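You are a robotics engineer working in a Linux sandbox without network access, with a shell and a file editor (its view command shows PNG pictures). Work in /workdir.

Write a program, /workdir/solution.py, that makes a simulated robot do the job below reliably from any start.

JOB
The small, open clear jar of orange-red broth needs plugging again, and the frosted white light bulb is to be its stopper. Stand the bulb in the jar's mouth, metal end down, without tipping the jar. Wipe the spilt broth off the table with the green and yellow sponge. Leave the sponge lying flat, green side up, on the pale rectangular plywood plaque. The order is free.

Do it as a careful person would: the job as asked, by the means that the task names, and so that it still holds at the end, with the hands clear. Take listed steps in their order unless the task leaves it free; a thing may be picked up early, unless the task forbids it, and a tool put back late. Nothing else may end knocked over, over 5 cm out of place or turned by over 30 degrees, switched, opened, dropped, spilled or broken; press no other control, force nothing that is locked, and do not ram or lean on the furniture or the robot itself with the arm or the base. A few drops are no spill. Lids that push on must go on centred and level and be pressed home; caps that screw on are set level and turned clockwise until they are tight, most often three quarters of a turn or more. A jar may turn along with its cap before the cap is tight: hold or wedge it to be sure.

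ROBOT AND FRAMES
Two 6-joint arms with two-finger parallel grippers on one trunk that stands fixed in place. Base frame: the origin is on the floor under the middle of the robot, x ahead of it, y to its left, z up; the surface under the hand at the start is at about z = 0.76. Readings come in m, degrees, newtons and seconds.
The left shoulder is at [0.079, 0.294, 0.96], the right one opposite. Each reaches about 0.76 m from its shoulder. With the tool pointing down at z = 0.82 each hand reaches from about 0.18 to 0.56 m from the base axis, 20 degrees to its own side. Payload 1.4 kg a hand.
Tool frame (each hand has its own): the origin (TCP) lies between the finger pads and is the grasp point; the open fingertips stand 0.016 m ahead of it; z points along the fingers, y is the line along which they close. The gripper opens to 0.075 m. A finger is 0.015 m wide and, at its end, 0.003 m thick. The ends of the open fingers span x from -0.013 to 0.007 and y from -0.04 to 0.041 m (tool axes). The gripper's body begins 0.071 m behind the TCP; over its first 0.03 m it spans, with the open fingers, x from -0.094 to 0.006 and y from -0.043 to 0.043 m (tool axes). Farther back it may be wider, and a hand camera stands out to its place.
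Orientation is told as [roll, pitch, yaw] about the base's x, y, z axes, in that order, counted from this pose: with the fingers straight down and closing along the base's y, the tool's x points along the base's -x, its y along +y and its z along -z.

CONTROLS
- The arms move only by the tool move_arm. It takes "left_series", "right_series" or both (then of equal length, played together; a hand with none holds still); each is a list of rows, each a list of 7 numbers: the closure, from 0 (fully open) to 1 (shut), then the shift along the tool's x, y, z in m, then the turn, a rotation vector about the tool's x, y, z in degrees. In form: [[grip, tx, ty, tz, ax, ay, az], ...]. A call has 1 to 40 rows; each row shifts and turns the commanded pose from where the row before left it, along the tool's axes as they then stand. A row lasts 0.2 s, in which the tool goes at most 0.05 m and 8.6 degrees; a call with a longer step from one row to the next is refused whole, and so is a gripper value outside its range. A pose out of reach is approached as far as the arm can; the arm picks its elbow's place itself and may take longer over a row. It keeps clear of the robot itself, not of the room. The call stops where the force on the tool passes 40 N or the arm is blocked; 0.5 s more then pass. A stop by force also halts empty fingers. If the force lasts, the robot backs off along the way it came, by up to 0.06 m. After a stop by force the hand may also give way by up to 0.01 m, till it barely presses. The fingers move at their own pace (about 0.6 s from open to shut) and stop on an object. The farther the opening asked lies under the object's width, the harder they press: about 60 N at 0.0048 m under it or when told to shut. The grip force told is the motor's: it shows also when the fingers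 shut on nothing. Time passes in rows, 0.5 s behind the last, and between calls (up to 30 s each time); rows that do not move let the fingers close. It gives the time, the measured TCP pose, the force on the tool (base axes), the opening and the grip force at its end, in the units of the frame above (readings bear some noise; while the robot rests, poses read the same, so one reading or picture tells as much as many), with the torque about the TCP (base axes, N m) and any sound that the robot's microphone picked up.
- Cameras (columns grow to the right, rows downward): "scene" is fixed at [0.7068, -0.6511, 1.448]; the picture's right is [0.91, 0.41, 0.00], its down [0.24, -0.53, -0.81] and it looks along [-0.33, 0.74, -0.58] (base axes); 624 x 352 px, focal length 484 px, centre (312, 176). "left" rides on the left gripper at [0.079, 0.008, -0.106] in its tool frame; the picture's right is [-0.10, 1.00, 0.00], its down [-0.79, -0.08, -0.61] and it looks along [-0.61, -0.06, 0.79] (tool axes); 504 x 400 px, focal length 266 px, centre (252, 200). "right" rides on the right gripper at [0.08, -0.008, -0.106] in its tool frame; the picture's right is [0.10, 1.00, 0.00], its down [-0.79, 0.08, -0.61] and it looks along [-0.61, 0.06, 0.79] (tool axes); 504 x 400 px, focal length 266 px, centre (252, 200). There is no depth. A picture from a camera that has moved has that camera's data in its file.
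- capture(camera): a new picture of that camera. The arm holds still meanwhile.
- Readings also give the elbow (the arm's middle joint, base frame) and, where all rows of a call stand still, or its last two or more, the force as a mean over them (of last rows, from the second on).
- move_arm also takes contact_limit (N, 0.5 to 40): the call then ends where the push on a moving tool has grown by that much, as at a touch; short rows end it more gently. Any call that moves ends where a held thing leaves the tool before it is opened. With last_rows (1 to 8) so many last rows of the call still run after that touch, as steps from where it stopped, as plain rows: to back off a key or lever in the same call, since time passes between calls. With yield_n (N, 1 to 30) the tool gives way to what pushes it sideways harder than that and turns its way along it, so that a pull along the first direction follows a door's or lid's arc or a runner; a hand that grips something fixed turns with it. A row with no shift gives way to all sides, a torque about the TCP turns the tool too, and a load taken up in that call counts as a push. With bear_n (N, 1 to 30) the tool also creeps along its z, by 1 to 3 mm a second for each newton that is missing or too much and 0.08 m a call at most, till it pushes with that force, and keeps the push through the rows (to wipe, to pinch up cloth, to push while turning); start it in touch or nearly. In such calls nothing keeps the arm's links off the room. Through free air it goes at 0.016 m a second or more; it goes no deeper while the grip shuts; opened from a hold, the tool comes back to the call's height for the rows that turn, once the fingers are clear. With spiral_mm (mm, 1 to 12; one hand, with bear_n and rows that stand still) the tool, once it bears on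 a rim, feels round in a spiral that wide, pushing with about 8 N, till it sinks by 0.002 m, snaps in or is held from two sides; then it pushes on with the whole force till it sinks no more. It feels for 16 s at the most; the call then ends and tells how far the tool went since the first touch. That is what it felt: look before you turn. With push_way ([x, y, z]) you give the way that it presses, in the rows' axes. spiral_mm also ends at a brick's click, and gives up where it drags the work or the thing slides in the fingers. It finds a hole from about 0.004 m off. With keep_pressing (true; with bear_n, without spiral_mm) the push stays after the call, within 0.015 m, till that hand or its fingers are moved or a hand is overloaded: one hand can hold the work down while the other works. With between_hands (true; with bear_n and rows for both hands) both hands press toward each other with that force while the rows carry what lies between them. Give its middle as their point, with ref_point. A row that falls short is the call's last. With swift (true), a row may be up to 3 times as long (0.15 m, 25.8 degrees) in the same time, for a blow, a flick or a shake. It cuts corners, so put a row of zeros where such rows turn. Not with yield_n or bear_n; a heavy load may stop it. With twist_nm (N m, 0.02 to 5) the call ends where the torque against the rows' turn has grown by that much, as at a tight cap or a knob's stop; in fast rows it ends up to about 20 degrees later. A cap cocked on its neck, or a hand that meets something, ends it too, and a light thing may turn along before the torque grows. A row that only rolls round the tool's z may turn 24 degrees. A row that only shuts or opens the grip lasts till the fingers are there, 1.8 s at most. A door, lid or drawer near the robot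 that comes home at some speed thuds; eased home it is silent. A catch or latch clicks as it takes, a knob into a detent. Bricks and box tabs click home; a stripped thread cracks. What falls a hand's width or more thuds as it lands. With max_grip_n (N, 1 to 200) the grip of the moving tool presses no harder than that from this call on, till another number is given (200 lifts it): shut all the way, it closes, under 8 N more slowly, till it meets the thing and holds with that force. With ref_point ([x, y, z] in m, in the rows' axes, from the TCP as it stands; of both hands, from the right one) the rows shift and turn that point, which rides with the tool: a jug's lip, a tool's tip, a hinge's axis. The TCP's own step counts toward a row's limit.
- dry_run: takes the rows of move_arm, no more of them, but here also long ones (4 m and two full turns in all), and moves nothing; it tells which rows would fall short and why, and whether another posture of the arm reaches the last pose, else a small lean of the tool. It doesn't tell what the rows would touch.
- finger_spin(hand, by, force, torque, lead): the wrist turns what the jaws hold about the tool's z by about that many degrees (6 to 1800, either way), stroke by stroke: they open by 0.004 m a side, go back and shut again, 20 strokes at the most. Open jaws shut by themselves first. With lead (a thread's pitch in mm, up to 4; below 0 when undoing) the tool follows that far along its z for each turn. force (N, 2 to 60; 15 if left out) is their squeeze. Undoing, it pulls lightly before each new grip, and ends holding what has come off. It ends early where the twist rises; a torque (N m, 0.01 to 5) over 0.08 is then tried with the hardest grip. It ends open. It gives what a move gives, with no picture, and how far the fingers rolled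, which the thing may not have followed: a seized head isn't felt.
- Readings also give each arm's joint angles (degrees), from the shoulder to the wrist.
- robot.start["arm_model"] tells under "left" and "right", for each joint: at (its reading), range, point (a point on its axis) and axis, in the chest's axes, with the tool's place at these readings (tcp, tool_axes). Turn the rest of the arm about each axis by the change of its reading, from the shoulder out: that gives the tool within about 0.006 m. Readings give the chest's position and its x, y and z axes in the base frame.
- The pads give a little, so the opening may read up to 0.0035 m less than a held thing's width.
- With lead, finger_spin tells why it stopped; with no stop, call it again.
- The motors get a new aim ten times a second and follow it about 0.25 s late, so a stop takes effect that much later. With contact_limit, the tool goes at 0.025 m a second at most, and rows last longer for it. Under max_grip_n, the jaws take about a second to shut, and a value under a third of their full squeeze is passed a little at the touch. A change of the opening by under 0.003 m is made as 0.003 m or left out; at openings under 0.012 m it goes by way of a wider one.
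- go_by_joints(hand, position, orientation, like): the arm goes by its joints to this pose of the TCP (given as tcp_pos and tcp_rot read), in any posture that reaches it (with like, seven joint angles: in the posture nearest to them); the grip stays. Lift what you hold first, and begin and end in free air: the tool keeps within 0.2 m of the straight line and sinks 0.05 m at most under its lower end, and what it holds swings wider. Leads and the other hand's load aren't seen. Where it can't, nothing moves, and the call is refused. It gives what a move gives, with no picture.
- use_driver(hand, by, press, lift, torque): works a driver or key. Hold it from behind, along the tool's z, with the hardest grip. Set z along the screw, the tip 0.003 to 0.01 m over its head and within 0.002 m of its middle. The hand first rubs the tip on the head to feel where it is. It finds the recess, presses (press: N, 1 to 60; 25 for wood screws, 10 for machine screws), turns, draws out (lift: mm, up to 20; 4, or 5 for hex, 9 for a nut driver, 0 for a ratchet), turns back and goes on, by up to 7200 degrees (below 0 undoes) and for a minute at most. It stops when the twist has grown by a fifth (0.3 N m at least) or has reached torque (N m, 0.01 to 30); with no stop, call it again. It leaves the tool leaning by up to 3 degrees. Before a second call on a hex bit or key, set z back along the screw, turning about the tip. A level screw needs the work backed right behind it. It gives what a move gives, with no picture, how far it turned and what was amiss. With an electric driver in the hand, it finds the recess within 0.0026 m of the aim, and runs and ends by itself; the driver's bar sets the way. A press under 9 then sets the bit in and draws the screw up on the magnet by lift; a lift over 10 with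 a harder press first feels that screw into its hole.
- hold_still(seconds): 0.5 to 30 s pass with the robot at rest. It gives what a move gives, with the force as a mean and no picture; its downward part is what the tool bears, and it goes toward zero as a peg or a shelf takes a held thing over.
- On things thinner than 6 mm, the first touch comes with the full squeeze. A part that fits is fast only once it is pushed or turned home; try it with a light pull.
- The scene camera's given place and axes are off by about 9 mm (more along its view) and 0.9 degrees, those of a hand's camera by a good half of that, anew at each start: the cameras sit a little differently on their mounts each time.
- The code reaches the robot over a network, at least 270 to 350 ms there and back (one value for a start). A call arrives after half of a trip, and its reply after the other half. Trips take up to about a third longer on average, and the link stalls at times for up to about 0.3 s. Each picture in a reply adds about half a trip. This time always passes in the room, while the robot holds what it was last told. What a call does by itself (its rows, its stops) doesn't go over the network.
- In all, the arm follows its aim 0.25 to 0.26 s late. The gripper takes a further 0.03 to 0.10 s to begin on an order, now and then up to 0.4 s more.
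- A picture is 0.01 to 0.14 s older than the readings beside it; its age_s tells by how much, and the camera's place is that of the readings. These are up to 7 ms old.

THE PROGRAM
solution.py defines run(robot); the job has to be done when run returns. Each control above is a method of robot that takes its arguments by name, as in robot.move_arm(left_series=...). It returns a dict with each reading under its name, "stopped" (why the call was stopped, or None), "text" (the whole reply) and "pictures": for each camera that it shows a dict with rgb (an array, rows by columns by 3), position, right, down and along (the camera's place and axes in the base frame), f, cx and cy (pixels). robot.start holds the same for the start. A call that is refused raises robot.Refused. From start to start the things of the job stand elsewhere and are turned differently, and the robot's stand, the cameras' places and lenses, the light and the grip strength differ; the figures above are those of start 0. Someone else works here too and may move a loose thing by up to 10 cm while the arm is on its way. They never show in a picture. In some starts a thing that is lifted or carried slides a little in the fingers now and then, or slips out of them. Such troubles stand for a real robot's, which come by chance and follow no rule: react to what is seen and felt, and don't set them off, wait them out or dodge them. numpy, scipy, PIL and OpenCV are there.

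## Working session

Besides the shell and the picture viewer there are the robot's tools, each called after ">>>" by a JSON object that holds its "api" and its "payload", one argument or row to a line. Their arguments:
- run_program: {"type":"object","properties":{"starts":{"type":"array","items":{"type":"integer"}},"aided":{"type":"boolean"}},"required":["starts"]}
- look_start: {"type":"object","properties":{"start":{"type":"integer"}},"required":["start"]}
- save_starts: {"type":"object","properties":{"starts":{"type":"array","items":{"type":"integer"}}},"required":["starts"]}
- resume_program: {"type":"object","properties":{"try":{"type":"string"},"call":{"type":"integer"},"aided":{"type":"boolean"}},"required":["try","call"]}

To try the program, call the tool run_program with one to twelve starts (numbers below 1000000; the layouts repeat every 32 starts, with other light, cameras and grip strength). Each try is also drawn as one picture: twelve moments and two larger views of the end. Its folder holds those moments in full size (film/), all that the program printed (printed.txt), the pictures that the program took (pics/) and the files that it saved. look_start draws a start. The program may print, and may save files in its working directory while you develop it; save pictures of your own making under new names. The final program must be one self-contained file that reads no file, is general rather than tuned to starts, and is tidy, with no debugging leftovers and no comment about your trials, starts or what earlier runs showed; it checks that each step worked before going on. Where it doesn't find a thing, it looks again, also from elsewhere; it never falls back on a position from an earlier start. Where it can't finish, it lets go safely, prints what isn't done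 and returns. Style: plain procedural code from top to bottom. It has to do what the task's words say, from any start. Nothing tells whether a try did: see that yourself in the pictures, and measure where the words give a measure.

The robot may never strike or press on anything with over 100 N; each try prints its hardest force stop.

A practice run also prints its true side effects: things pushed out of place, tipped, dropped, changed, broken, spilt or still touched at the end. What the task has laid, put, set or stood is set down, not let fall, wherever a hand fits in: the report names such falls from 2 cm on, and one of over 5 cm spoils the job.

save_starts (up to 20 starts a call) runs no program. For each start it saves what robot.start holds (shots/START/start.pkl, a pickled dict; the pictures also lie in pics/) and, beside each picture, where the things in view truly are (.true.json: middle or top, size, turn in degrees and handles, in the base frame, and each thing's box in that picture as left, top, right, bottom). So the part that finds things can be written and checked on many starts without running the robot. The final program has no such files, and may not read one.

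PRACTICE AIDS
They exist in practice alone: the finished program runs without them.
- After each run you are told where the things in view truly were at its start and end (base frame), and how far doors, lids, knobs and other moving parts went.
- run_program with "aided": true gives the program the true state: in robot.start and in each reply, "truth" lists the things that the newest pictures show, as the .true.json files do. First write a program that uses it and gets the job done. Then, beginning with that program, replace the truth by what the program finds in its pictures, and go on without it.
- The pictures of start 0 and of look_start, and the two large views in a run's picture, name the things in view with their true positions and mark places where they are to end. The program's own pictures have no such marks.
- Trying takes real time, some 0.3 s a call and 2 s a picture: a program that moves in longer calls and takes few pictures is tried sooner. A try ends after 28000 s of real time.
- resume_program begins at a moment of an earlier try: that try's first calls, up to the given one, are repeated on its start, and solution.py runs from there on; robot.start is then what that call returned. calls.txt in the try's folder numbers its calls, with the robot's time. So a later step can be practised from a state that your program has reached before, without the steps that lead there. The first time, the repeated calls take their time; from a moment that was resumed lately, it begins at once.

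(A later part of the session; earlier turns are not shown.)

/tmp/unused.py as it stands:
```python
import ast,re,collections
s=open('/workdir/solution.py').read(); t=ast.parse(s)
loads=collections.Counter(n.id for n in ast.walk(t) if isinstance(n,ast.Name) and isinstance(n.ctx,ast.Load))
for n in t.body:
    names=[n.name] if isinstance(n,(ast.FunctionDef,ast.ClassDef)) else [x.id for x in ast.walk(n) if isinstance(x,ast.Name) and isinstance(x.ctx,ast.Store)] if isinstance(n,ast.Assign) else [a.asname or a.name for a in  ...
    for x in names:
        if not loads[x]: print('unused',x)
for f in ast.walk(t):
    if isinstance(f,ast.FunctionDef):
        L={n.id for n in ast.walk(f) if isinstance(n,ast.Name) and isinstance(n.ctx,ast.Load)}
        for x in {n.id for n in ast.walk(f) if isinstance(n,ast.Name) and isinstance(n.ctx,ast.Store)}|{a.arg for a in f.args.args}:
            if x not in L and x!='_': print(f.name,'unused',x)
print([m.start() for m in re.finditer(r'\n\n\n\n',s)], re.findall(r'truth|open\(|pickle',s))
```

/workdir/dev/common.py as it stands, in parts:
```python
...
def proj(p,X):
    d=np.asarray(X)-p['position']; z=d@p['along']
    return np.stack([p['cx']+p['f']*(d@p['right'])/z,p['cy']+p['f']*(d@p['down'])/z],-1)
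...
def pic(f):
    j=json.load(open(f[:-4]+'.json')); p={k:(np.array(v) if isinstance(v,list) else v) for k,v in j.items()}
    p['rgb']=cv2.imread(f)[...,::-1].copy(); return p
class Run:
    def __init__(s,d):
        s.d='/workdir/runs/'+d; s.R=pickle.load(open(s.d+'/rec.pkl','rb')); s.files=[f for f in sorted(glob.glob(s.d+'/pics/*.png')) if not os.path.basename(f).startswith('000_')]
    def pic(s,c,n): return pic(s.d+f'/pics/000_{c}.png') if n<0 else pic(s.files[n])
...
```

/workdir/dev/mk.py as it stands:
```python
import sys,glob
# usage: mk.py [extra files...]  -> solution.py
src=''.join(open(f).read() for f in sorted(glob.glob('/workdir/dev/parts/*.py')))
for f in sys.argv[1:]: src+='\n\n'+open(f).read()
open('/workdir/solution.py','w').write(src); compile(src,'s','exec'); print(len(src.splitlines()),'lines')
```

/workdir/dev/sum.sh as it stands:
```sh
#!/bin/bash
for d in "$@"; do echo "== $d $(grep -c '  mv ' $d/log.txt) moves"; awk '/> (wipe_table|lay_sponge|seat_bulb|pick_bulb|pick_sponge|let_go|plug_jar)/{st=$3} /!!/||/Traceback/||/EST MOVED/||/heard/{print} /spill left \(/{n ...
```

>>> {"api": "run_program", "payload": {
  "starts": [418,25,18,9,12,14],
  "aided": true
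}}

```text
start 418: the program ran to its end; ended at 221 s after 119 calls; force stops 0; side effects: none; picture: runs/030_start418/film.png
truly, at the start (base frame, m): frosted bulb middle [0.48, -0.19, 0.817], turned -90.0 degrees; bead jar top [0.633, -0.023, 0.764], turned 176.0 degrees; sponge middle [0.354, 0.171, 0.776]; plywood plaque top [0.412, 0.027, 0.772], turned -128.0 degrees; plywood plaque middle [0.412, 0.027, 0.766], turned -40.0 degrees; white mixing cup middle [0.48, -0.19, 0.79], turned -90.0 degrees; tweezers arm middle [0.601, -0.435, 0.764], turned to -0.0 degrees (shut 0.0, open 4.0); tweezers middle [0.611, -0.427, 0.764], turned -90.0 degrees; bead jar middle [0.633, -0.023, 0.809], turned 176.0 degrees; hard rubber glue board middle [0.64, -0.61, 0.761], turned -88.0 degrees
truly, at the end (base frame, m): frosted bulb middle [0.633, -0.023, 0.856], turned -80.0 degrees; bead jar top [0.633, -0.023, 0.764], turned 176.0 degrees; sponge middle [0.415, 0.026, 0.788]; plywood plaque top [0.412, 0.027, 0.772], turned -128.0 degrees; sanding block middle [0.555, 0.56, 0.775], turned -90.0 degrees; white mixing cup middle [0.48, -0.19, 0.79], turned -90.0 degrees
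truly, parts that move: tweezers arm turns from 0 (shut) to 4 (open) degrees: -0 at the start, -0 to -0 on the way, -0 at the end; turntable plate turns from 0 (shut) to 360 (open) degrees: -0 at the start, -0 to -0 on the way, -0 at the end; glue gun switch slides from 0 (shut) to 6 (open) mm: -0 at the start, -0 to -0 on the way, -0 at the end; glue gun trigger turns from 0 (shut) to 20 (open) degrees: -0 at the start, -0 to -0 on the way, -0 at the end

start 25: the program ran to its end; ended at 226 s after 119 calls; force stops 0; side effects: none; picture: runs/030_start25/film.png
truly, at the start (base frame, m): frosted bulb middle [0.48, -0.09, 0.817], turned -90.0 degrees; bead jar top [0.577, -0.023, 0.764], turned 51.0 degrees; sponge middle [0.369, 0.155, 0.776]; plywood plaque top [0.303, -0.036, 0.772], turned 55.0 degrees; plywood plaque middle [0.303, -0.036, 0.766], turned 143.0 degrees; white mixing cup middle [0.48, -0.09, 0.79], turned -90.0 degrees; bead jar middle [0.577, -0.023, 0.809], turned 51.0 degrees; tweezers arm middle [0.601, -0.335, 0.764], turned to -0.0 degrees (shut 0.0, open 4.0); tweezers middle [0.611, -0.327, 0.764], turned -90.0 degrees; wide craft stick middle [0.664, 0.163, 0.761], turned -23.0 degrees; hard rubber glue board middle [0.64, -0.51, 0.761], turned -88.0 degrees
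truly, at the end (base frame, m): frosted bulb middle [0.577, -0.023, 0.856], turned -88.0 degrees; bead jar top [0.577, -0.023, 0.764], turned 51.0 degrees; sponge middle [0.306, -0.037, 0.788]; plywood plaque top [0.303, -0.036, 0.772], turned 55.0 degrees; tweezers arm middle [0.601, -0.335, 0.764], turned to -0.0 degrees (shut 0.0, open 4.0); tweezers middle [0.611, -0.327, 0.764], turned -90.0 degrees; sanding block middle [0.555, 0.66, 0.775], turned -90.0 degrees
truly, parts that move: tweezers arm turns from 0 (shut) to 4 (open) degrees: -0 at the start, -0 to -0 on the way, -0 at the end; turntable plate turns from 0 (shut) to 360 (open) degrees: -0 at the start, -0 to -0 on the way, -0 at the end; glue gun trigger turns from 0 (shut) to 20 (open) degrees: -0 at the start, -0 to -0 on the way, -0 at the end

start 18: the program ran to its end; ended at 219 s after 122 calls; force stops 0; side effects: none; picture: runs/030_start18/film.png
truly, at the start (base frame, m): frosted bulb middle [0.43, -0.14, 0.817], turned -90.0 degrees; bead jar top [0.579, 0.032, 0.764], turned -85.0 degrees; sponge middle [0.378, 0.279, 0.776]; plywood plaque top [0.268, -0.133, 0.772], turned 91.0 degrees; tweezers arm middle [0.551, -0.384, 0.764], turned to -0.0 degrees (shut 0.0, open 4.0); tweezers middle [0.561, -0.377, 0.764], turned -90.0 degrees; plywood plaque middle [0.268, -0.133, 0.766], turned 179.0 degrees; bead jar middle [0.579, 0.032, 0.809], turned -85.0 degrees; white mixing cup middle [0.43, -0.14, 0.79], turned -90.0 degrees; hard rubber glue board middle [0.59, -0.56, 0.761], turned -88.0 degrees; wide craft stick middle [0.613, 0.113, 0.761], turned -23.0 degrees
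truly, at the end (base frame, m): frosted bulb middle [0.579, 0.032, 0.856], turned -79.0 degrees; bead jar top [0.579, 0.032, 0.764], turned -85.0 degrees; sponge middle [0.27, -0.13, 0.788]; plywood plaque top [0.268, -0.133, 0.772], turned 90.0 degrees; sanding block middle [0.505, 0.61, 0.775], turned -90.0 degrees; tweezers arm middle [0.551, -0.384, 0.764], turned to -0.0 degrees (shut 0.0, open 4.0); tweezers middle [0.561, -0.377, 0.764], turned -90.0 degrees; plywood plaque middle [0.268, -0.133, 0.766], turned 178.0 degrees; white mixing cup middle [0.43, -0.14, 0.79], turned -90.0 degrees; hard rubber glue board middle [0.59, -0.56, 0.761], turned -88.0 degrees; turntable plate middle [0.63, 0.55, 0.803], turned to -0.0 degrees (shut 0.0, open 360.0)
truly, parts that move: tweezers arm turns from 0 (shut) to 4 (open) degrees: -0 at the start, -0 to -0 on the way, -0 at the end; turntable plate turns from 0 (shut) to 360 (open) degrees: -0 at the start, -0 to -0 on the way, -0 at the end; glue gun trigger turns from 0 (shut) to 20 (open) degrees: -0 at the start, -0 to -0 on the way, -0 at the end

start 9: the program ran to its end; ended at 217 s after 118 calls; force stops 0; side effects: none; picture: runs/030_start9/film.png
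truly, at the start (base frame, m): frosted bulb middle [0.48, -0.09, 0.817], turned -90.0 degrees; bead jar top [0.557, 0.011, 0.764], turned -161.0 degrees; sponge middle [0.372, 0.234, 0.776]; plywood plaque top [0.364, 0.086, 0.772], turned 112.0 degrees; plywood plaque middle [0.364, 0.086, 0.766], turned -160.0 degrees; bead jar middle [0.557, 0.011, 0.809], turned -161.0 degrees; tweezers arm middle [0.601, -0.335, 0.764], turned to -0.0 degrees (shut 0.0, open 4.0); tweezers middle [0.611, -0.327, 0.764], turned -90.0 degrees; white mixing cup middle [0.48, -0.09, 0.79], turned -90.0 degrees; hard rubber glue board middle [0.64, -0.51, 0.761], turned -88.0 degrees; wide craft stick middle [0.664, 0.163, 0.761], turned -23.0 degrees
truly, at the end (base frame, m): frosted bulb middle [0.557, 0.011, 0.856], turned -88.0 degrees; bead jar top [0.557, 0.011, 0.764], turned -161.0 degrees; sponge middle [0.366, 0.087, 0.788]; plywood plaque top [0.364, 0.086, 0.772], turned 112.0 degrees; plywood plaque middle [0.364, 0.086, 0.766], turned -160.0 degrees; tweezers arm middle [0.601, -0.335, 0.764], turned to -0.0 degrees (shut 0.0, open 4.0); tweezers middle [0.611, -0.327, 0.764], turned -90.0 degrees; sanding block middle [0.555, 0.66, 0.775], turned -90.0 degrees
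truly, parts that move: tweezers arm turns from 0 (shut) to 4 (open) degrees: -0 at the start, -0 to -0 on the way, -0 at the end; turntable plate turns from 0 (shut) to 360 (open) degrees: -0 at the start, -0 to -0 on the way, -0 at the end

start 12: the program ran to its end; ended at 227 s after 116 calls; force stops 0; side effects: none; picture: runs/030_start12/film.png
truly, at the start (base frame, m): frosted bulb middle [0.48, -0.19, 0.817], turned -90.0 degrees; bead jar top [0.48, -0.064, 0.764], turned 65.0 degrees; sponge middle [0.36, 0.191, 0.776]; plywood plaque top [0.358, -0.177, 0.772], turned 52.0 degrees; bead jar middle [0.48, -0.064, 0.809], turned 65.0 degrees; plywood plaque middle [0.358, -0.177, 0.766], turned 140.0 degrees; white mixing cup middle [0.48, -0.19, 0.79], turned -90.0 degrees; wide craft stick middle [0.664, 0.063, 0.761], turned -23.0 degrees; tweezers arm middle [0.601, -0.435, 0.764], turned to -0.0 degrees (shut 0.0, open 4.0); tweezers middle [0.611, -0.427, 0.764], turned -90.0 degrees
truly, at the end (base frame, m): frosted bulb middle [0.48, -0.064, 0.856], turned -79.0 degrees; bead jar top [0.48, -0.064, 0.764], turned 65.0 degrees; sponge middle [0.36, -0.177, 0.788]; plywood plaque top [0.358, -0.177, 0.772], turned 52.0 degrees; plywood plaque middle [0.358, -0.177, 0.766], turned 140.0 degrees; sanding block middle [0.555, 0.56, 0.775], turned -90.0 degrees; white mixing cup middle [0.48, -0.19, 0.79], turned -90.0 degrees; tweezers arm middle [0.601, -0.435, 0.764], turned to -0.0 degrees (shut 0.0, open 4.0); tweezers middle [0.611, -0.427, 0.764], turned -90.0 degrees
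truly, parts that move: tweezers arm turns from 0 (shut) to 4 (open) degrees: -0 at the start, -0 to -0 on the way, -0 at the end; turntable plate turns from 0 (shut) to 360 (open) degrees: -0 at the start, -0 to -0 on the way, -0 at the end; glue gun trigger turns from 0 (shut) to 20 (open) degrees: -0 at the start, -0 to -0 on the way, -0 at the end

start 14: the program ran to its end; ended at 217 s after 118 calls; force stops 0; side effects: none; picture: runs/030_start14/film.png
truly, at the start (base frame, m): frosted bulb middle [0.48, -0.19, 0.817], turned -90.0 degrees; bead jar top [0.606, -0.081, 0.764], turned -90.0 degrees; sponge middle [0.477, 0.225, 0.776]; plywood plaque top [0.289, -0.046, 0.772], turned 133.0 degrees; plywood plaque middle [0.289, -0.046, 0.766], turned -139.0 degrees; tweezers arm middle [0.601, -0.435, 0.764], turned to -0.0 degrees (shut 0.0, open 4.0); tweezers middle [0.611, -0.427, 0.764], turned -90.0 degrees; hard rubber glue board middle [0.64, -0.61, 0.761], turned -88.0 degrees; wide craft stick middle [0.664, 0.063, 0.761], turned -23.0 degrees; bead jar middle [0.606, -0.081, 0.809], turned -90.0 degrees; white mixing cup middle [0.48, -0.19, 0.79], turned -90.0 degrees; plywood disc middle [0.6, -0.8, 0.763], turned -50.0 degrees; plastic grass tuft middle [0.726, -0.467, 0.769], turned -102.0 degrees
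truly, at the end (base frame, m): frosted bulb middle [0.606, -0.081, 0.856], turned -86.0 degrees; bead jar top [0.606, -0.081, 0.764], turned -90.0 degrees; sponge middle [0.285, -0.044, 0.788]; plywood plaque top [0.289, -0.046, 0.772], turned 133.0 degrees; sanding block middle [0.555, 0.56, 0.775], turned -90.0 degrees; white mixing cup middle [0.48, -0.19, 0.79], turned -90.0 degrees
truly, parts that move: tweezers arm turns from 0 (shut) to 4 (open) degrees: -0 at the start, -0 to -0 on the way, -0 at the end; turntable plate turns from 0 (shut) to 360 (open) degrees: -0 at the start, -0 to -0 on the way, -0 at the end; glue gun trigger turns from 0 (shut) to 20 (open) degrees: -0 at the start, -0 to -0 on the way, -0 at the end
```

```bash
cd /workdir && dev/sum.sh runs/030_*; cat > dev/t36.py <<'EOF'
"""montage of the last scene picture of runs, cropped to the work area"""
import sys
from common import *
ims=[]
for d in [d for p in sys.argv[1:] for d in sorted(glob.glob('/workdir/runs/'+p))]:
    f=sorted(glob.glob(d+'/pics/*_scene.png'))[-1]; p=pic(f); u=proj(p,[.48,.0,.79]).astype(int)
    im=cv2.warpAffine(p['rgb'][...,::-1].copy(),np.float32([[1.15,0,160-1.15*u[0]],[0,1.15,115-1.15*u[1]]]),(320,230))
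    cv2.putText(im,d.split('start')[-1],(4,16),0,.55,(0,255,255),2); ims.append(im)
ims+=[ims[0]*0]*(-len(ims)%4)
cv2.imwrite('/workdir/pics/ends.png',np.vstack([np.hstack(ims[i:i+4]) for i in range(0,len(ims),4)]))
EOF
cd dev && python t36.py '028_*'
```

```text
== runs/030_start12 68 moves
== runs/030_start14 70 moves
== runs/030_start18 74 moves
== runs/030_start25 71 moves
== runs/030_start418 71 moves
== runs/030_start9 70 moves
```

View /workdir/pics/ends.png

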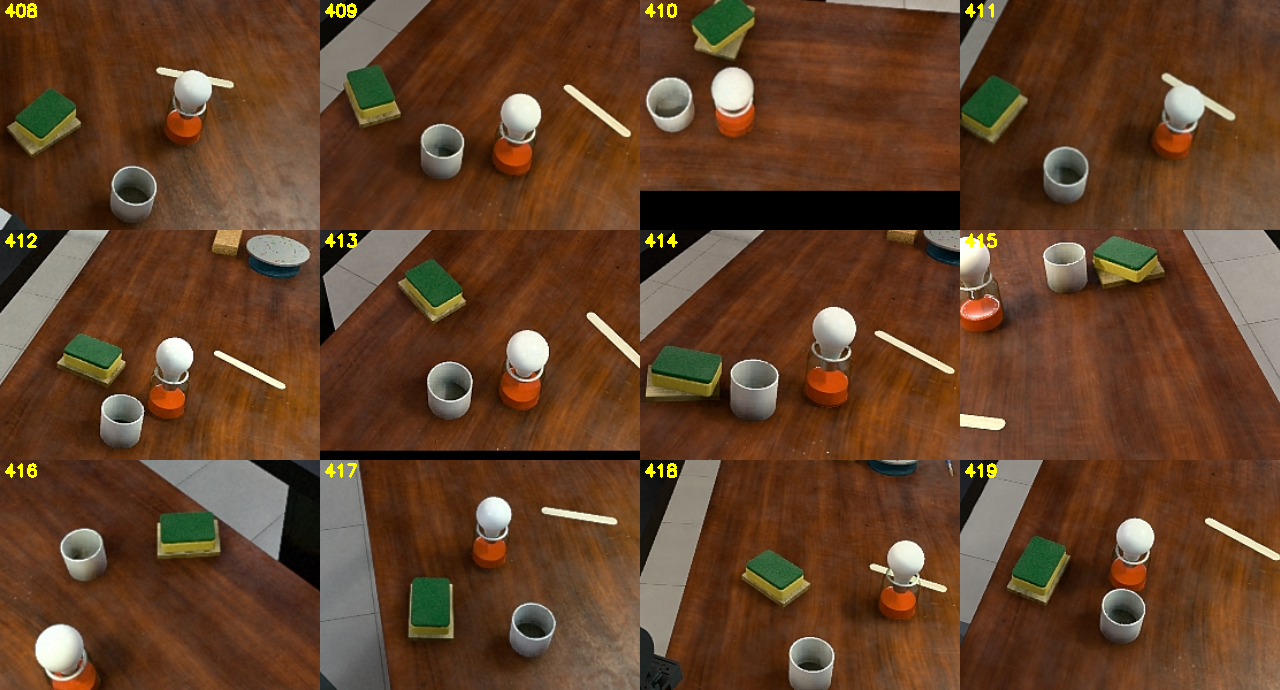

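```bash
cd /workdir/dev && cp -r parts parts_v031 && python mk.py && python /tmp/unused.py
```

```text
1592 lines
unused run
[] []
```

>>> {"api": "run_program", "payload": {
  "starts": [420,421,422,423,424,425,426,427,428,429,430,431]
}}

```text
start 420: the program ran to its end; ended at 228 s after 119 calls; force stops 0; side effects: none; picture: runs/031_start420/film.png
truly, at the start (base frame, m): frosted bulb middle [0.53, -0.14, 0.817], turned -90.0 degrees; bead jar top [0.618, -0.032, 0.764], turned 85.0 degrees; sponge middle [0.372, 0.101, 0.776]; plywood plaque top [0.366, -0.082, 0.772], turned 95.0 degrees; plywood plaque middle [0.366, -0.082, 0.766], turned -177.0 degrees; bead jar middle [0.618, -0.032, 0.809], turned 85.0 degrees; white mixing cup middle [0.53, -0.14, 0.79], turned -90.0 degrees; wide craft stick middle [0.713, 0.113, 0.761], turned -23.0 degrees
truly, at the end (base frame, m): frosted bulb middle [0.618, -0.032, 0.856], turned -85.0 degrees; bead jar top [0.618, -0.032, 0.764], turned 85.0 degrees; sponge middle [0.371, -0.079, 0.788]; plywood plaque top [0.366, -0.082, 0.772], turned 95.0 degrees; plywood plaque middle [0.366, -0.082, 0.766], turned -177.0 degrees
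truly, parts that move: turntable plate turns from 0 (shut) to 360 (open) degrees: -0 at the start, -0 to -0 on the way, -0 at the end; tweezers arm turns from 0 (shut) to 4 (open) degrees: -0 at the start, -0 to -0 on the way, -0 at the end; glue gun trigger turns from 0 (shut) to 20 (open) degrees: -0 at the start, -0 to -0 on the way, -0 at the end; glue gun switch slides from 0 (shut) to 6 (open) mm: -0 at the start, -0 to -0 on the way, -0 at the end

start 421: the program ran to its end; ended at 221 s after 119 calls; force stops 0; side effects: none; picture: runs/031_start421/film.png
truly, at the start (base frame, m): frosted bulb middle [0.43, -0.14, 0.817], turned -90.0 degrees; bead jar top [0.55, -0.088, 0.764], turned -119.0 degrees; sponge middle [0.4, 0.27, 0.776]; plywood plaque top [0.312, -0.074, 0.772], turned -178.0 degrees; plywood plaque middle [0.312, -0.074, 0.766], turned -90.0 degrees; white mixing cup middle [0.43, -0.14, 0.79], turned -90.0 degrees; bead jar middle [0.55, -0.088, 0.809], turned -119.0 degrees; tweezers arm middle [0.551, -0.384, 0.764], turned to -0.0 degrees (shut 0.0, open 4.0); tweezers middle [0.561, -0.377, 0.764], turned -90.0 degrees; wide craft stick middle [0.613, 0.113, 0.761], turned -23.0 degrees; hard rubber glue board middle [0.59, -0.56, 0.761], turned -88.0 degrees
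truly, at the end (base frame, m): frosted bulb middle [0.549, -0.088, 0.856], turned -88.0 degrees; bead jar top [0.55, -0.088, 0.764], turned -118.0 degrees; sponge middle [0.312, -0.074, 0.788]; plywood plaque top [0.312, -0.074, 0.772], turned -178.0 degrees; sanding block middle [0.505, 0.61, 0.775], turned -90.0 degrees; tweezers arm middle [0.551, -0.384, 0.764], turned to -0.0 degrees (shut 0.0, open 4.0); tweezers middle [0.561, -0.377, 0.764], turned -90.0 degrees; white mixing cup middle [0.43, -0.14, 0.79], turned -90.0 degrees; hard rubber glue board middle [0.59, -0.56, 0.761], turned -88.0 degrees; turntable plate middle [0.63, 0.55, 0.803], turned to -0.0 degrees (shut 0.0, open 360.0); plywood plaque middle [0.312, -0.074, 0.766], turned -90.0 degrees
truly, parts that move: tweezers arm turns from 0 (shut) to 4 (open) degrees: -0 at the start, -0 to -0 on the way, -0 at the end; turntable plate turns from 0 (shut) to 360 (open) degrees: -0 at the start, -0 to -0 on the way, -0 at the end; glue gun trigger turns from 0 (shut) to 20 (open) degrees: -0 at the start, -0 to -0 on the way, -0 at the end

start 422: the program ran to its end; ended at 245 s after 127 calls; force stops 0; side effects: none; picture: runs/031_start422/film.png
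truly, at the start (base frame, m): frosted bulb middle [0.53, -0.14, 0.817], turned -90.0 degrees; bead jar top [0.635, -0.064, 0.764], turned -154.0 degrees; sponge middle [0.344, 0.15, 0.776]; plywood plaque top [0.42, -0.099, 0.772], turned -20.0 degrees; plywood plaque middle [0.42, -0.099, 0.766], turned 68.0 degrees; tweezers arm middle [0.651, -0.385, 0.764], turned to -0.0 degrees (shut 0.0, open 4.0); tweezers middle [0.661, -0.377, 0.764], turned -90.0 degrees; hard rubber glue board middle [0.69, -0.56, 0.761], turned -88.0 degrees; white mixing cup middle [0.53, -0.14, 0.79], turned -90.0 degrees
truly, at the end (base frame, m): frosted bulb middle [0.635, -0.064, 0.856], turned -90.0 degrees; bead jar top [0.635, -0.064, 0.764], turned -154.0 degrees; sponge middle [0.418, -0.099, 0.788]; plywood plaque top [0.42, -0.099, 0.772], turned -20.0 degrees
truly, parts that move: tweezers arm turns from 0 (shut) to 4 (open) degrees: -0 at the start, -0 to -0 on the way, -0 at the end; turntable plate turns from 0 (shut) to 360 (open) degrees: -0 at the start, -0 to -0 on the way, -0 at the end; glue gun trigger turns from 0 (shut) to 20 (open) degrees: -0 at the start, -0 to -0 on the way, -0 at the end

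start 423: the program ran to its end; ended at 234 s after 120 calls; force stops 0; side effects: none; picture: runs/031_start423/film.png
truly, at the start (base frame, m): frosted bulb middle [0.48, -0.09, 0.817], turned -90.0 degrees; bead jar top [0.602, 0.089, 0.764], turned -6.0 degrees; sponge middle [0.5, 0.315, 0.776]; plywood plaque top [0.444, 0.024, 0.772], turned 123.0 degrees; plywood plaque middle [0.444, 0.024, 0.766], turned -149.0 degrees; tweezers arm middle [0.601, -0.334, 0.764], turned to -0.0 degrees (shut 0.0, open 4.0); tweezers middle [0.611, -0.327, 0.764], turned -90.0 degrees; bead jar middle [0.602, 0.089, 0.809], turned -6.0 degrees; white mixing cup middle [0.48, -0.09, 0.79], turned -90.0 degrees; hard rubber glue board middle [0.64, -0.51, 0.761], turned -88.0 degrees
truly, at the end (base frame, m): frosted bulb middle [0.602, 0.089, 0.856], turned -83.0 degrees; bead jar top [0.602, 0.089, 0.764], turned -5.0 degrees; sponge middle [0.447, 0.026, 0.788]; plywood plaque top [0.444, 0.024, 0.772], turned 123.0 degrees; tweezers arm middle [0.601, -0.334, 0.764], turned to -0.0 degrees (shut 0.0, open 4.0); tweezers middle [0.611, -0.327, 0.764], turned -90.0 degrees; sanding block middle [0.555, 0.66, 0.775], turned -90.0 degrees
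truly, parts that move: tweezers arm turns from 0 (shut) to 4 (open) degrees: -0 at the start, -0 to -0 on the way, -0 at the end; turntable plate turns from 0 (shut) to 360 (open) degrees: -0 at the start, -0 to -0 on the way, -0 at the end; glue gun trigger turns from 0 (shut) to 20 (open) degrees: -0 at the start, -0 to -0 on the way, -0 at the end

start 424: the program ran to its end; ended at 229 s after 120 calls; force stops 0; side effects: none; picture: runs/031_start424/film.png
truly, at the start (base frame, m): frosted bulb middle [0.48, -0.14, 0.817], turned -90.0 degrees; bead jar top [0.603, 0.017, 0.764], turned -29.0 degrees; sponge middle [0.397, 0.206, 0.776]; plywood plaque top [0.353, -0.083, 0.772], turned 27.0 degrees; plywood plaque middle [0.353, -0.083, 0.766], turned 115.0 degrees; bead jar middle [0.603, 0.017, 0.809], turned -29.0 degrees; white mixing cup middle [0.48, -0.14, 0.79], turned -90.0 degrees; tweezers arm middle [0.601, -0.385, 0.764], turned to -0.0 degrees (shut 0.0, open 4.0); tweezers middle [0.611, -0.377, 0.764], turned -90.0 degrees; wide craft stick middle [0.664, 0.113, 0.761], turned -23.0 degrees; hard rubber glue board middle [0.64, -0.56, 0.761], turned -88.0 degrees
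truly, at the end (base frame, m): frosted bulb middle [0.603, 0.017, 0.856], turned -84.0 degrees; bead jar top [0.603, 0.017, 0.764], turned -29.0 degrees; sponge middle [0.353, -0.085, 0.788]; plywood plaque top [0.353, -0.083, 0.772], turned 27.0 degrees; tweezers arm middle [0.601, -0.385, 0.764], turned to -0.0 degrees (shut 0.0, open 4.0); tweezers middle [0.611, -0.377, 0.764], turned -90.0 degrees; white mixing cup middle [0.48, -0.14, 0.79], turned -90.0 degrees; plywood plaque middle [0.353, -0.083, 0.766], turned 115.0 degrees
truly, parts that move: tweezers arm turns from 0 (shut) to 4 (open) degrees: -0 at the start, -0 to -0 on the way, -0 at the end; turntable plate turns from 0 (shut) to 360 (open) degrees: -0 at the start, -0 to -0 on the way, -0 at the end; glue gun trigger turns from 0 (shut) to 20 (open) degrees: -0 at the start, -0 to -0 on the way, -0 at the end

start 425: the program ran to its end; ended at 220 s after 119 calls; force stops 0; side effects: none; picture: runs/031_start425/film.png
truly, at the start (base frame, m): frosted bulb middle [0.48, -0.09, 0.817], turned -90.0 degrees; bead jar top [0.557, 0.011, 0.764], turned -161.0 degrees; sponge middle [0.372, 0.234, 0.776]; plywood plaque top [0.364, 0.086, 0.772], turned 112.0 degrees; plywood plaque middle [0.364, 0.086, 0.766], turned -160.0 degrees; bead jar middle [0.557, 0.011, 0.809], turned -161.0 degrees; tweezers arm middle [0.601, -0.335, 0.764], turned to -0.0 degrees (shut 0.0, open 4.0); tweezers middle [0.611, -0.327, 0.764], turned -90.0 degrees; wide craft stick middle [0.664, 0.163, 0.761], turned -23.0 degrees; white mixing cup middle [0.48, -0.09, 0.79], turned -90.0 degrees; hard rubber glue board middle [0.64, -0.51, 0.761], turned -88.0 degrees
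truly, at the end (base frame, m): frosted bulb middle [0.557, 0.011, 0.856], turned -89.0 degrees; bead jar top [0.557, 0.011, 0.764], turned -161.0 degrees; sponge middle [0.366, 0.088, 0.788]; plywood plaque top [0.364, 0.086, 0.772], turned 112.0 degrees; plywood plaque middle [0.364, 0.086, 0.766], turned -160.0 degrees; tweezers arm middle [0.601, -0.335, 0.764], turned to -0.0 degrees (shut 0.0, open 4.0); tweezers middle [0.611, -0.327, 0.764], turned -90.0 degrees; sanding block middle [0.555, 0.66, 0.775], turned -90.0 degrees
truly, parts that move: tweezers arm turns from 0 (shut) to 4 (open) degrees: -0 at the start, -0 to -0 on the way, -0 at the end; turntable plate turns from 0 (shut) to 360 (open) degrees: -0 at the start, -0 to -0 on the way, -0 at the end; glue gun trigger turns from 0 (shut) to 20 (open) degrees: -0 at the start, -0 to -0 on the way, -0 at the end

start 426: the program ran to its end; ended at 225 s after 125 calls; force stops 0; side effects: none; picture: runs/031_start426/film.png
truly, at the start (base frame, m): frosted bulb middle [0.53, -0.14, 0.817], turned -90.0 degrees; bead jar top [0.609, -0.012, 0.764], turned -27.0 degrees; sponge middle [0.386, 0.072, 0.776]; plywood plaque top [0.357, -0.098, 0.772], turned 102.0 degrees; plywood plaque middle [0.357, -0.098, 0.766], turned -170.0 degrees; white mixing cup middle [0.53, -0.14, 0.79], turned -90.0 degrees; bead jar middle [0.609, -0.012, 0.809], turned -27.0 degrees; wide craft stick middle [0.714, 0.113, 0.761], turned -23.0 degrees
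truly, at the end (base frame, m): frosted bulb middle [0.609, -0.012, 0.856], turned -84.0 degrees; bead jar top [0.609, -0.012, 0.764], turned -27.0 degrees; sponge middle [0.361, -0.096, 0.788]; plywood plaque top [0.357, -0.098, 0.772], turned 102.0 degrees; plywood plaque middle [0.357, -0.098, 0.766], turned -170.0 degrees
truly, parts that move: turntable plate turns from 0 (shut) to 360 (open) degrees: -0 at the start, -0 to -0 on the way, -0 at the end; tweezers arm turns from 0 (shut) to 4 (open) degrees: -0 at the start, -0 to -0 on the way, -0 at the end; glue gun trigger turns from 0 (shut) to 20 (open) degrees: -0 at the start, -0 to -0 on the way, -0 at the end

start 427: the program ran to its end; ended at 226 s after 125 calls; force stops 0; side effects: none; picture: runs/031_start427/film.png
truly, at the start (base frame, m): frosted bulb middle [0.48, -0.09, 0.817], turned -90.0 degrees; bead jar top [0.575, 0.008, 0.764], turned -86.0 degrees; sponge middle [0.409, 0.286, 0.776]; plywood plaque top [0.386, 0.108, 0.772], turned 99.0 degrees; plywood plaque middle [0.386, 0.108, 0.766], turned -173.0 degrees; tweezers arm middle [0.601, -0.334, 0.764], turned to -0.0 degrees (shut 0.0, open 4.0); tweezers middle [0.611, -0.327, 0.764], turned -90.0 degrees; hard rubber glue board middle [0.64, -0.51, 0.761], turned -88.0 degrees; bead jar middle [0.575, 0.008, 0.809], turned -86.0 degrees; white mixing cup middle [0.48, -0.09, 0.79], turned -90.0 degrees; wide craft stick middle [0.663, 0.163, 0.761], turned -23.0 degrees
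truly, at the end (base frame, m): frosted bulb middle [0.575, 0.007, 0.856], turned -85.0 degrees; bead jar top [0.575, 0.008, 0.764], turned -86.0 degrees; sponge middle [0.389, 0.107, 0.788]; plywood plaque top [0.386, 0.108, 0.772], turned 99.0 degrees; plywood plaque middle [0.386, 0.108, 0.766], turned -173.0 degrees; tweezers arm middle [0.601, -0.334, 0.764], turned to -0.0 degrees (shut 0.0, open 4.0); tweezers middle [0.611, -0.327, 0.764], turned -90.0 degrees; sanding block middle [0.555, 0.66, 0.775], turned -90.0 degrees
truly, parts that move: tweezers arm turns from 0 (shut) to 4 (open) degrees: -0 at the start, -0 to -0 on the way, -0 at the end; turntable plate turns from 0 (shut) to 360 (open) degrees: -0 at the start, -0 to -0 on the way, -0 at the end; glue gun trigger turns from 0 (shut) to 20 (open) degrees: -0 at the start, -0 to -0 on the way, -0 at the end

start 428: the program ran to its end; ended at 220 s after 117 calls; force stops 0; side effects: none; picture: runs/031_start428/film.png
truly, at the start (base frame, m): frosted bulb middle [0.48, -0.19, 0.817], turned -90.0 degrees; bead jar top [0.48, -0.064, 0.764], turned 65.0 degrees; sponge middle [0.36, 0.191, 0.776]; plywood plaque top [0.358, -0.177, 0.772], turned 52.0 degrees; bead jar middle [0.48, -0.064, 0.809], turned 65.0 degrees; plywood plaque middle [0.358, -0.177, 0.766], turned 140.0 degrees; white mixing cup middle [0.48, -0.19, 0.79], turned -90.0 degrees; wide craft stick middle [0.664, 0.063, 0.761], turned -23.0 degrees; tweezers arm middle [0.601, -0.435, 0.764], turned to -0.0 degrees (shut 0.0, open 4.0); tweezers middle [0.611, -0.427, 0.764], turned -90.0 degrees
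truly, at the end (base frame, m): frosted bulb middle [0.48, -0.064, 0.856], turned -76.0 degrees; bead jar top [0.48, -0.064, 0.764], turned 65.0 degrees; sponge middle [0.36, -0.177, 0.788]; plywood plaque top [0.358, -0.177, 0.772], turned 52.0 degrees; plywood plaque middle [0.358, -0.177, 0.766], turned 140.0 degrees; white mixing cup middle [0.48, -0.19, 0.79], turned -90.0 degrees; tweezers arm middle [0.601, -0.435, 0.764], turned to -0.0 degrees (shut 0.0, open 4.0); tweezers middle [0.611, -0.427, 0.764], turned -90.0 degrees
truly, parts that move: tweezers arm turns from 0 (shut) to 4 (open) degrees: -0 at the start, -0 to -0 on the way, -0 at the end; turntable plate turns from 0 (shut) to 360 (open) degrees: -0 at the start, -0 to -0 on the way, -0 at the end; glue gun trigger turns from 0 (shut) to 20 (open) degrees: -0 at the start, -0 to -0 on the way, -0 at the end

start 429: the program ran to its end; ended at 207 s after 117 calls; force stops 0; side effects: none; picture: runs/031_start429/film.png
truly, at the start (base frame, m): frosted bulb middle [0.43, -0.14, 0.817], turned -90.0 degrees; bead jar top [0.473, -0.045, 0.764], turned -44.0 degrees; sponge middle [0.285, 0.2, 0.776]; plywood plaque top [0.309, 0.008, 0.772], turned -36.0 degrees; plywood plaque middle [0.309, 0.008, 0.766], turned 52.0 degrees; bead jar middle [0.473, -0.045, 0.809], turned -44.0 degrees; wide craft stick middle [0.614, 0.113, 0.761], turned -23.0 degrees; tweezers arm middle [0.551, -0.385, 0.764], turned to -0.0 degrees (shut 0.0, open 4.0); tweezers middle [0.561, -0.377, 0.764], turned -90.0 degrees; white mixing cup middle [0.43, -0.14, 0.79], turned -90.0 degrees; hard rubber glue board middle [0.59, -0.56, 0.761], turned -88.0 degrees
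truly, at the end (base frame, m): frosted bulb middle [0.473, -0.045, 0.856], turned -82.0 degrees; bead jar top [0.473, -0.045, 0.764], turned -44.0 degrees; sponge middle [0.307, 0.007, 0.788]; plywood plaque top [0.309, 0.008, 0.772], turned -36.0 degrees; sanding block middle [0.505, 0.61, 0.775], turned -90.0 degrees; tweezers arm middle [0.551, -0.385, 0.764], turned to -0.0 degrees (shut 0.0, open 4.0); tweezers middle [0.561, -0.377, 0.764], turned -90.0 degrees; white mixing cup middle [0.43, -0.14, 0.79], turned -90.0 degrees; hard rubber glue board middle [0.59, -0.56, 0.761], turned -88.0 degrees; turntable plate middle [0.63, 0.55, 0.803], turned to -0.0 degrees (shut 0.0, open 360.0)
truly, parts that move: tweezers arm turns from 0 (shut) to 4 (open) degrees: -0 at the start, -0 to -0 on the way, -0 at the end; turntable plate turns from 0 (shut) to 360 (open) degrees: -0 at the start, -0 to -0 on the way, -0 at the end; glue gun trigger turns from 0 (shut) to 20 (open) degrees: -0 at the start, -0 to -0 on the way, -0 at the end

start 430: the program ran to its end; ended at 231 s after 123 calls; force stops 0; side effects: none; picture: runs/031_start430/film.png
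truly, at the start (base frame, m): frosted bulb middle [0.48, -0.19, 0.817], turned -90.0 degrees; bead jar top [0.606, -0.081, 0.764], turned -90.0 degrees; sponge middle [0.477, 0.225, 0.776]; plywood plaque top [0.289, -0.046, 0.772], turned 133.0 degrees; plywood plaque middle [0.289, -0.046, 0.766], turned -139.0 degrees; tweezers arm middle [0.601, -0.435, 0.764], turned to -0.0 degrees (shut 0.0, open 4.0); tweezers middle [0.611, -0.427, 0.764], turned -90.0 degrees; white mixing cup middle [0.48, -0.19, 0.79], turned -90.0 degrees; bead jar middle [0.606, -0.081, 0.809], turned -90.0 degrees; wide craft stick middle [0.664, 0.063, 0.761], turned -23.0 degrees
truly, at the end (base frame, m): frosted bulb middle [0.606, -0.081, 0.856], turned -87.0 degrees; bead jar top [0.606, -0.081, 0.764], turned -90.0 degrees; sponge middle [0.286, -0.047, 0.788]; plywood plaque top [0.289, -0.046, 0.772], turned 133.0 degrees; sanding block middle [0.555, 0.56, 0.775], turned -90.0 degrees; white mixing cup middle [0.48, -0.19, 0.79], turned -90.0 degrees
truly, parts that move: tweezers arm turns from 0 (shut) to 4 (open) degrees: -0 at the start, -0 to -0 on the way, -0 at the end; turntable plate turns from 0 (shut) to 360 (open) degrees: -0 at the start, -0 to -0 on the way, -0 at the end; glue gun trigger turns from 0 (shut) to 20 (open) degrees: -0 at the start, -0 to -0 on the way, -0 at the end

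start 431: the program ran to its end; ended at 219 s after 118 calls; force stops 0; side effects: none; picture: runs/031_start431/film.png
truly, at the start (base frame, m): frosted bulb middle [0.48, -0.19, 0.817], turned -90.0 degrees; sponge middle [0.357, 0.178, 0.776]; plywood plaque top [0.375, -0.014, 0.772], turned 93.0 degrees; plywood plaque middle [0.375, -0.014, 0.766], turned -179.0 degrees; bead jar middle [0.552, -0.07, 0.809], turned 9.0 degrees; tweezers arm middle [0.601, -0.435, 0.764], turned to -0.0 degrees (shut 0.0, open 4.0); tweezers middle [0.611, -0.427, 0.764], turned -90.0 degrees; white mixing cup middle [0.48, -0.19, 0.79], turned -90.0 degrees; wide craft stick middle [0.664, 0.063, 0.761], turned -23.0 degrees; hard rubber glue board middle [0.64, -0.61, 0.761], turned -88.0 degrees
truly, at the end (base frame, m): frosted bulb middle [0.552, -0.07, 0.856], turned -81.0 degrees; bead jar top [0.552, -0.07, 0.764], turned 9.0 degrees; sponge middle [0.379, -0.013, 0.788]; plywood plaque top [0.375, -0.014, 0.772], turned 93.0 degrees; sanding block middle [0.555, 0.56, 0.775], turned -90.0 degrees; white mixing cup middle [0.48, -0.19, 0.79], turned -90.0 degrees; tweezers arm middle [0.601, -0.435, 0.764], turned to -0.0 degrees (shut 0.0, open 4.0); tweezers middle [0.611, -0.427, 0.764], turned -90.0 degrees
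truly, parts that move: tweezers arm turns from 0 (shut) to 4 (open) degrees: -0 at the start, -0 to -0 on the way, -0 at the end; turntable plate turns from 0 (shut) to 360 (open) degrees: -0 at the start, -0 to -0 on the way, -0 at the end; glue gun trigger turns from 0 (shut) to 20 (open) degrees: -0 at the start, -0 to -0 on the way, -0 at the end
```

```bash
cd /workdir/dev && python t36.py '031_*'; ls -la pics/ends.png; wc -l ../solution.py; md5sum ../solution.py; ls ../runs | tail -15
```

```text
1592 ../solution.py
e7208fbb2c51ed86a9543b031ea1ab36  ../solution.py
030_start25
030_start418
030_start9
031_start420
031_start421
031_start422
031_start423
031_start424
031_start425
031_start426
031_start427
031_start428
031_start429
031_start430
031_start431ls: cannot access 'pics/ends.png': No such file or directory
```

```bash
cd /workdir/dev && cat t36.py; ls -la /workdir/pics/ends.png /workdir/dev/pics 2>&1 | head
```

```text
"""montage of the last scene picture of runs, cropped to the work area"""
import sys
from common import *
ims=[]
for d in [d for p in sys.argv[1:] for d in sorted(glob.glob('/workdir/runs/'+p))]:
    f=sorted(glob.glob(d+'/pics/*_scene.png'))[-1]; p=pic(f); u=proj(p,[.48,.0,.79]).astype(int)
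    im=cv2.warpAffine(p['rgb'][...,::-1].copy(),np.float32([[1.15,0,160-1.15*u[0]],[0,1.15,115-1.15*u[1]]]),(320,230))
    cv2.putText(im,d.split('start')[-1],(4,16),0,.55,(0,255,255),2); ims.append(im)
ims+=[ims[0]*0]*(-len(ims)%4)
cv2.imwrite('/workdir/pics/ends.png',np.vstack([np.hstack(ims[i:i+4]) for i in range(0,len(ims),4)]))
ls: cannot access '/workdir/dev/pics': No such file or directory
-rw-r--r-- 1 agent agent 1252944 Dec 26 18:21 /workdir/pics/ends.png
```

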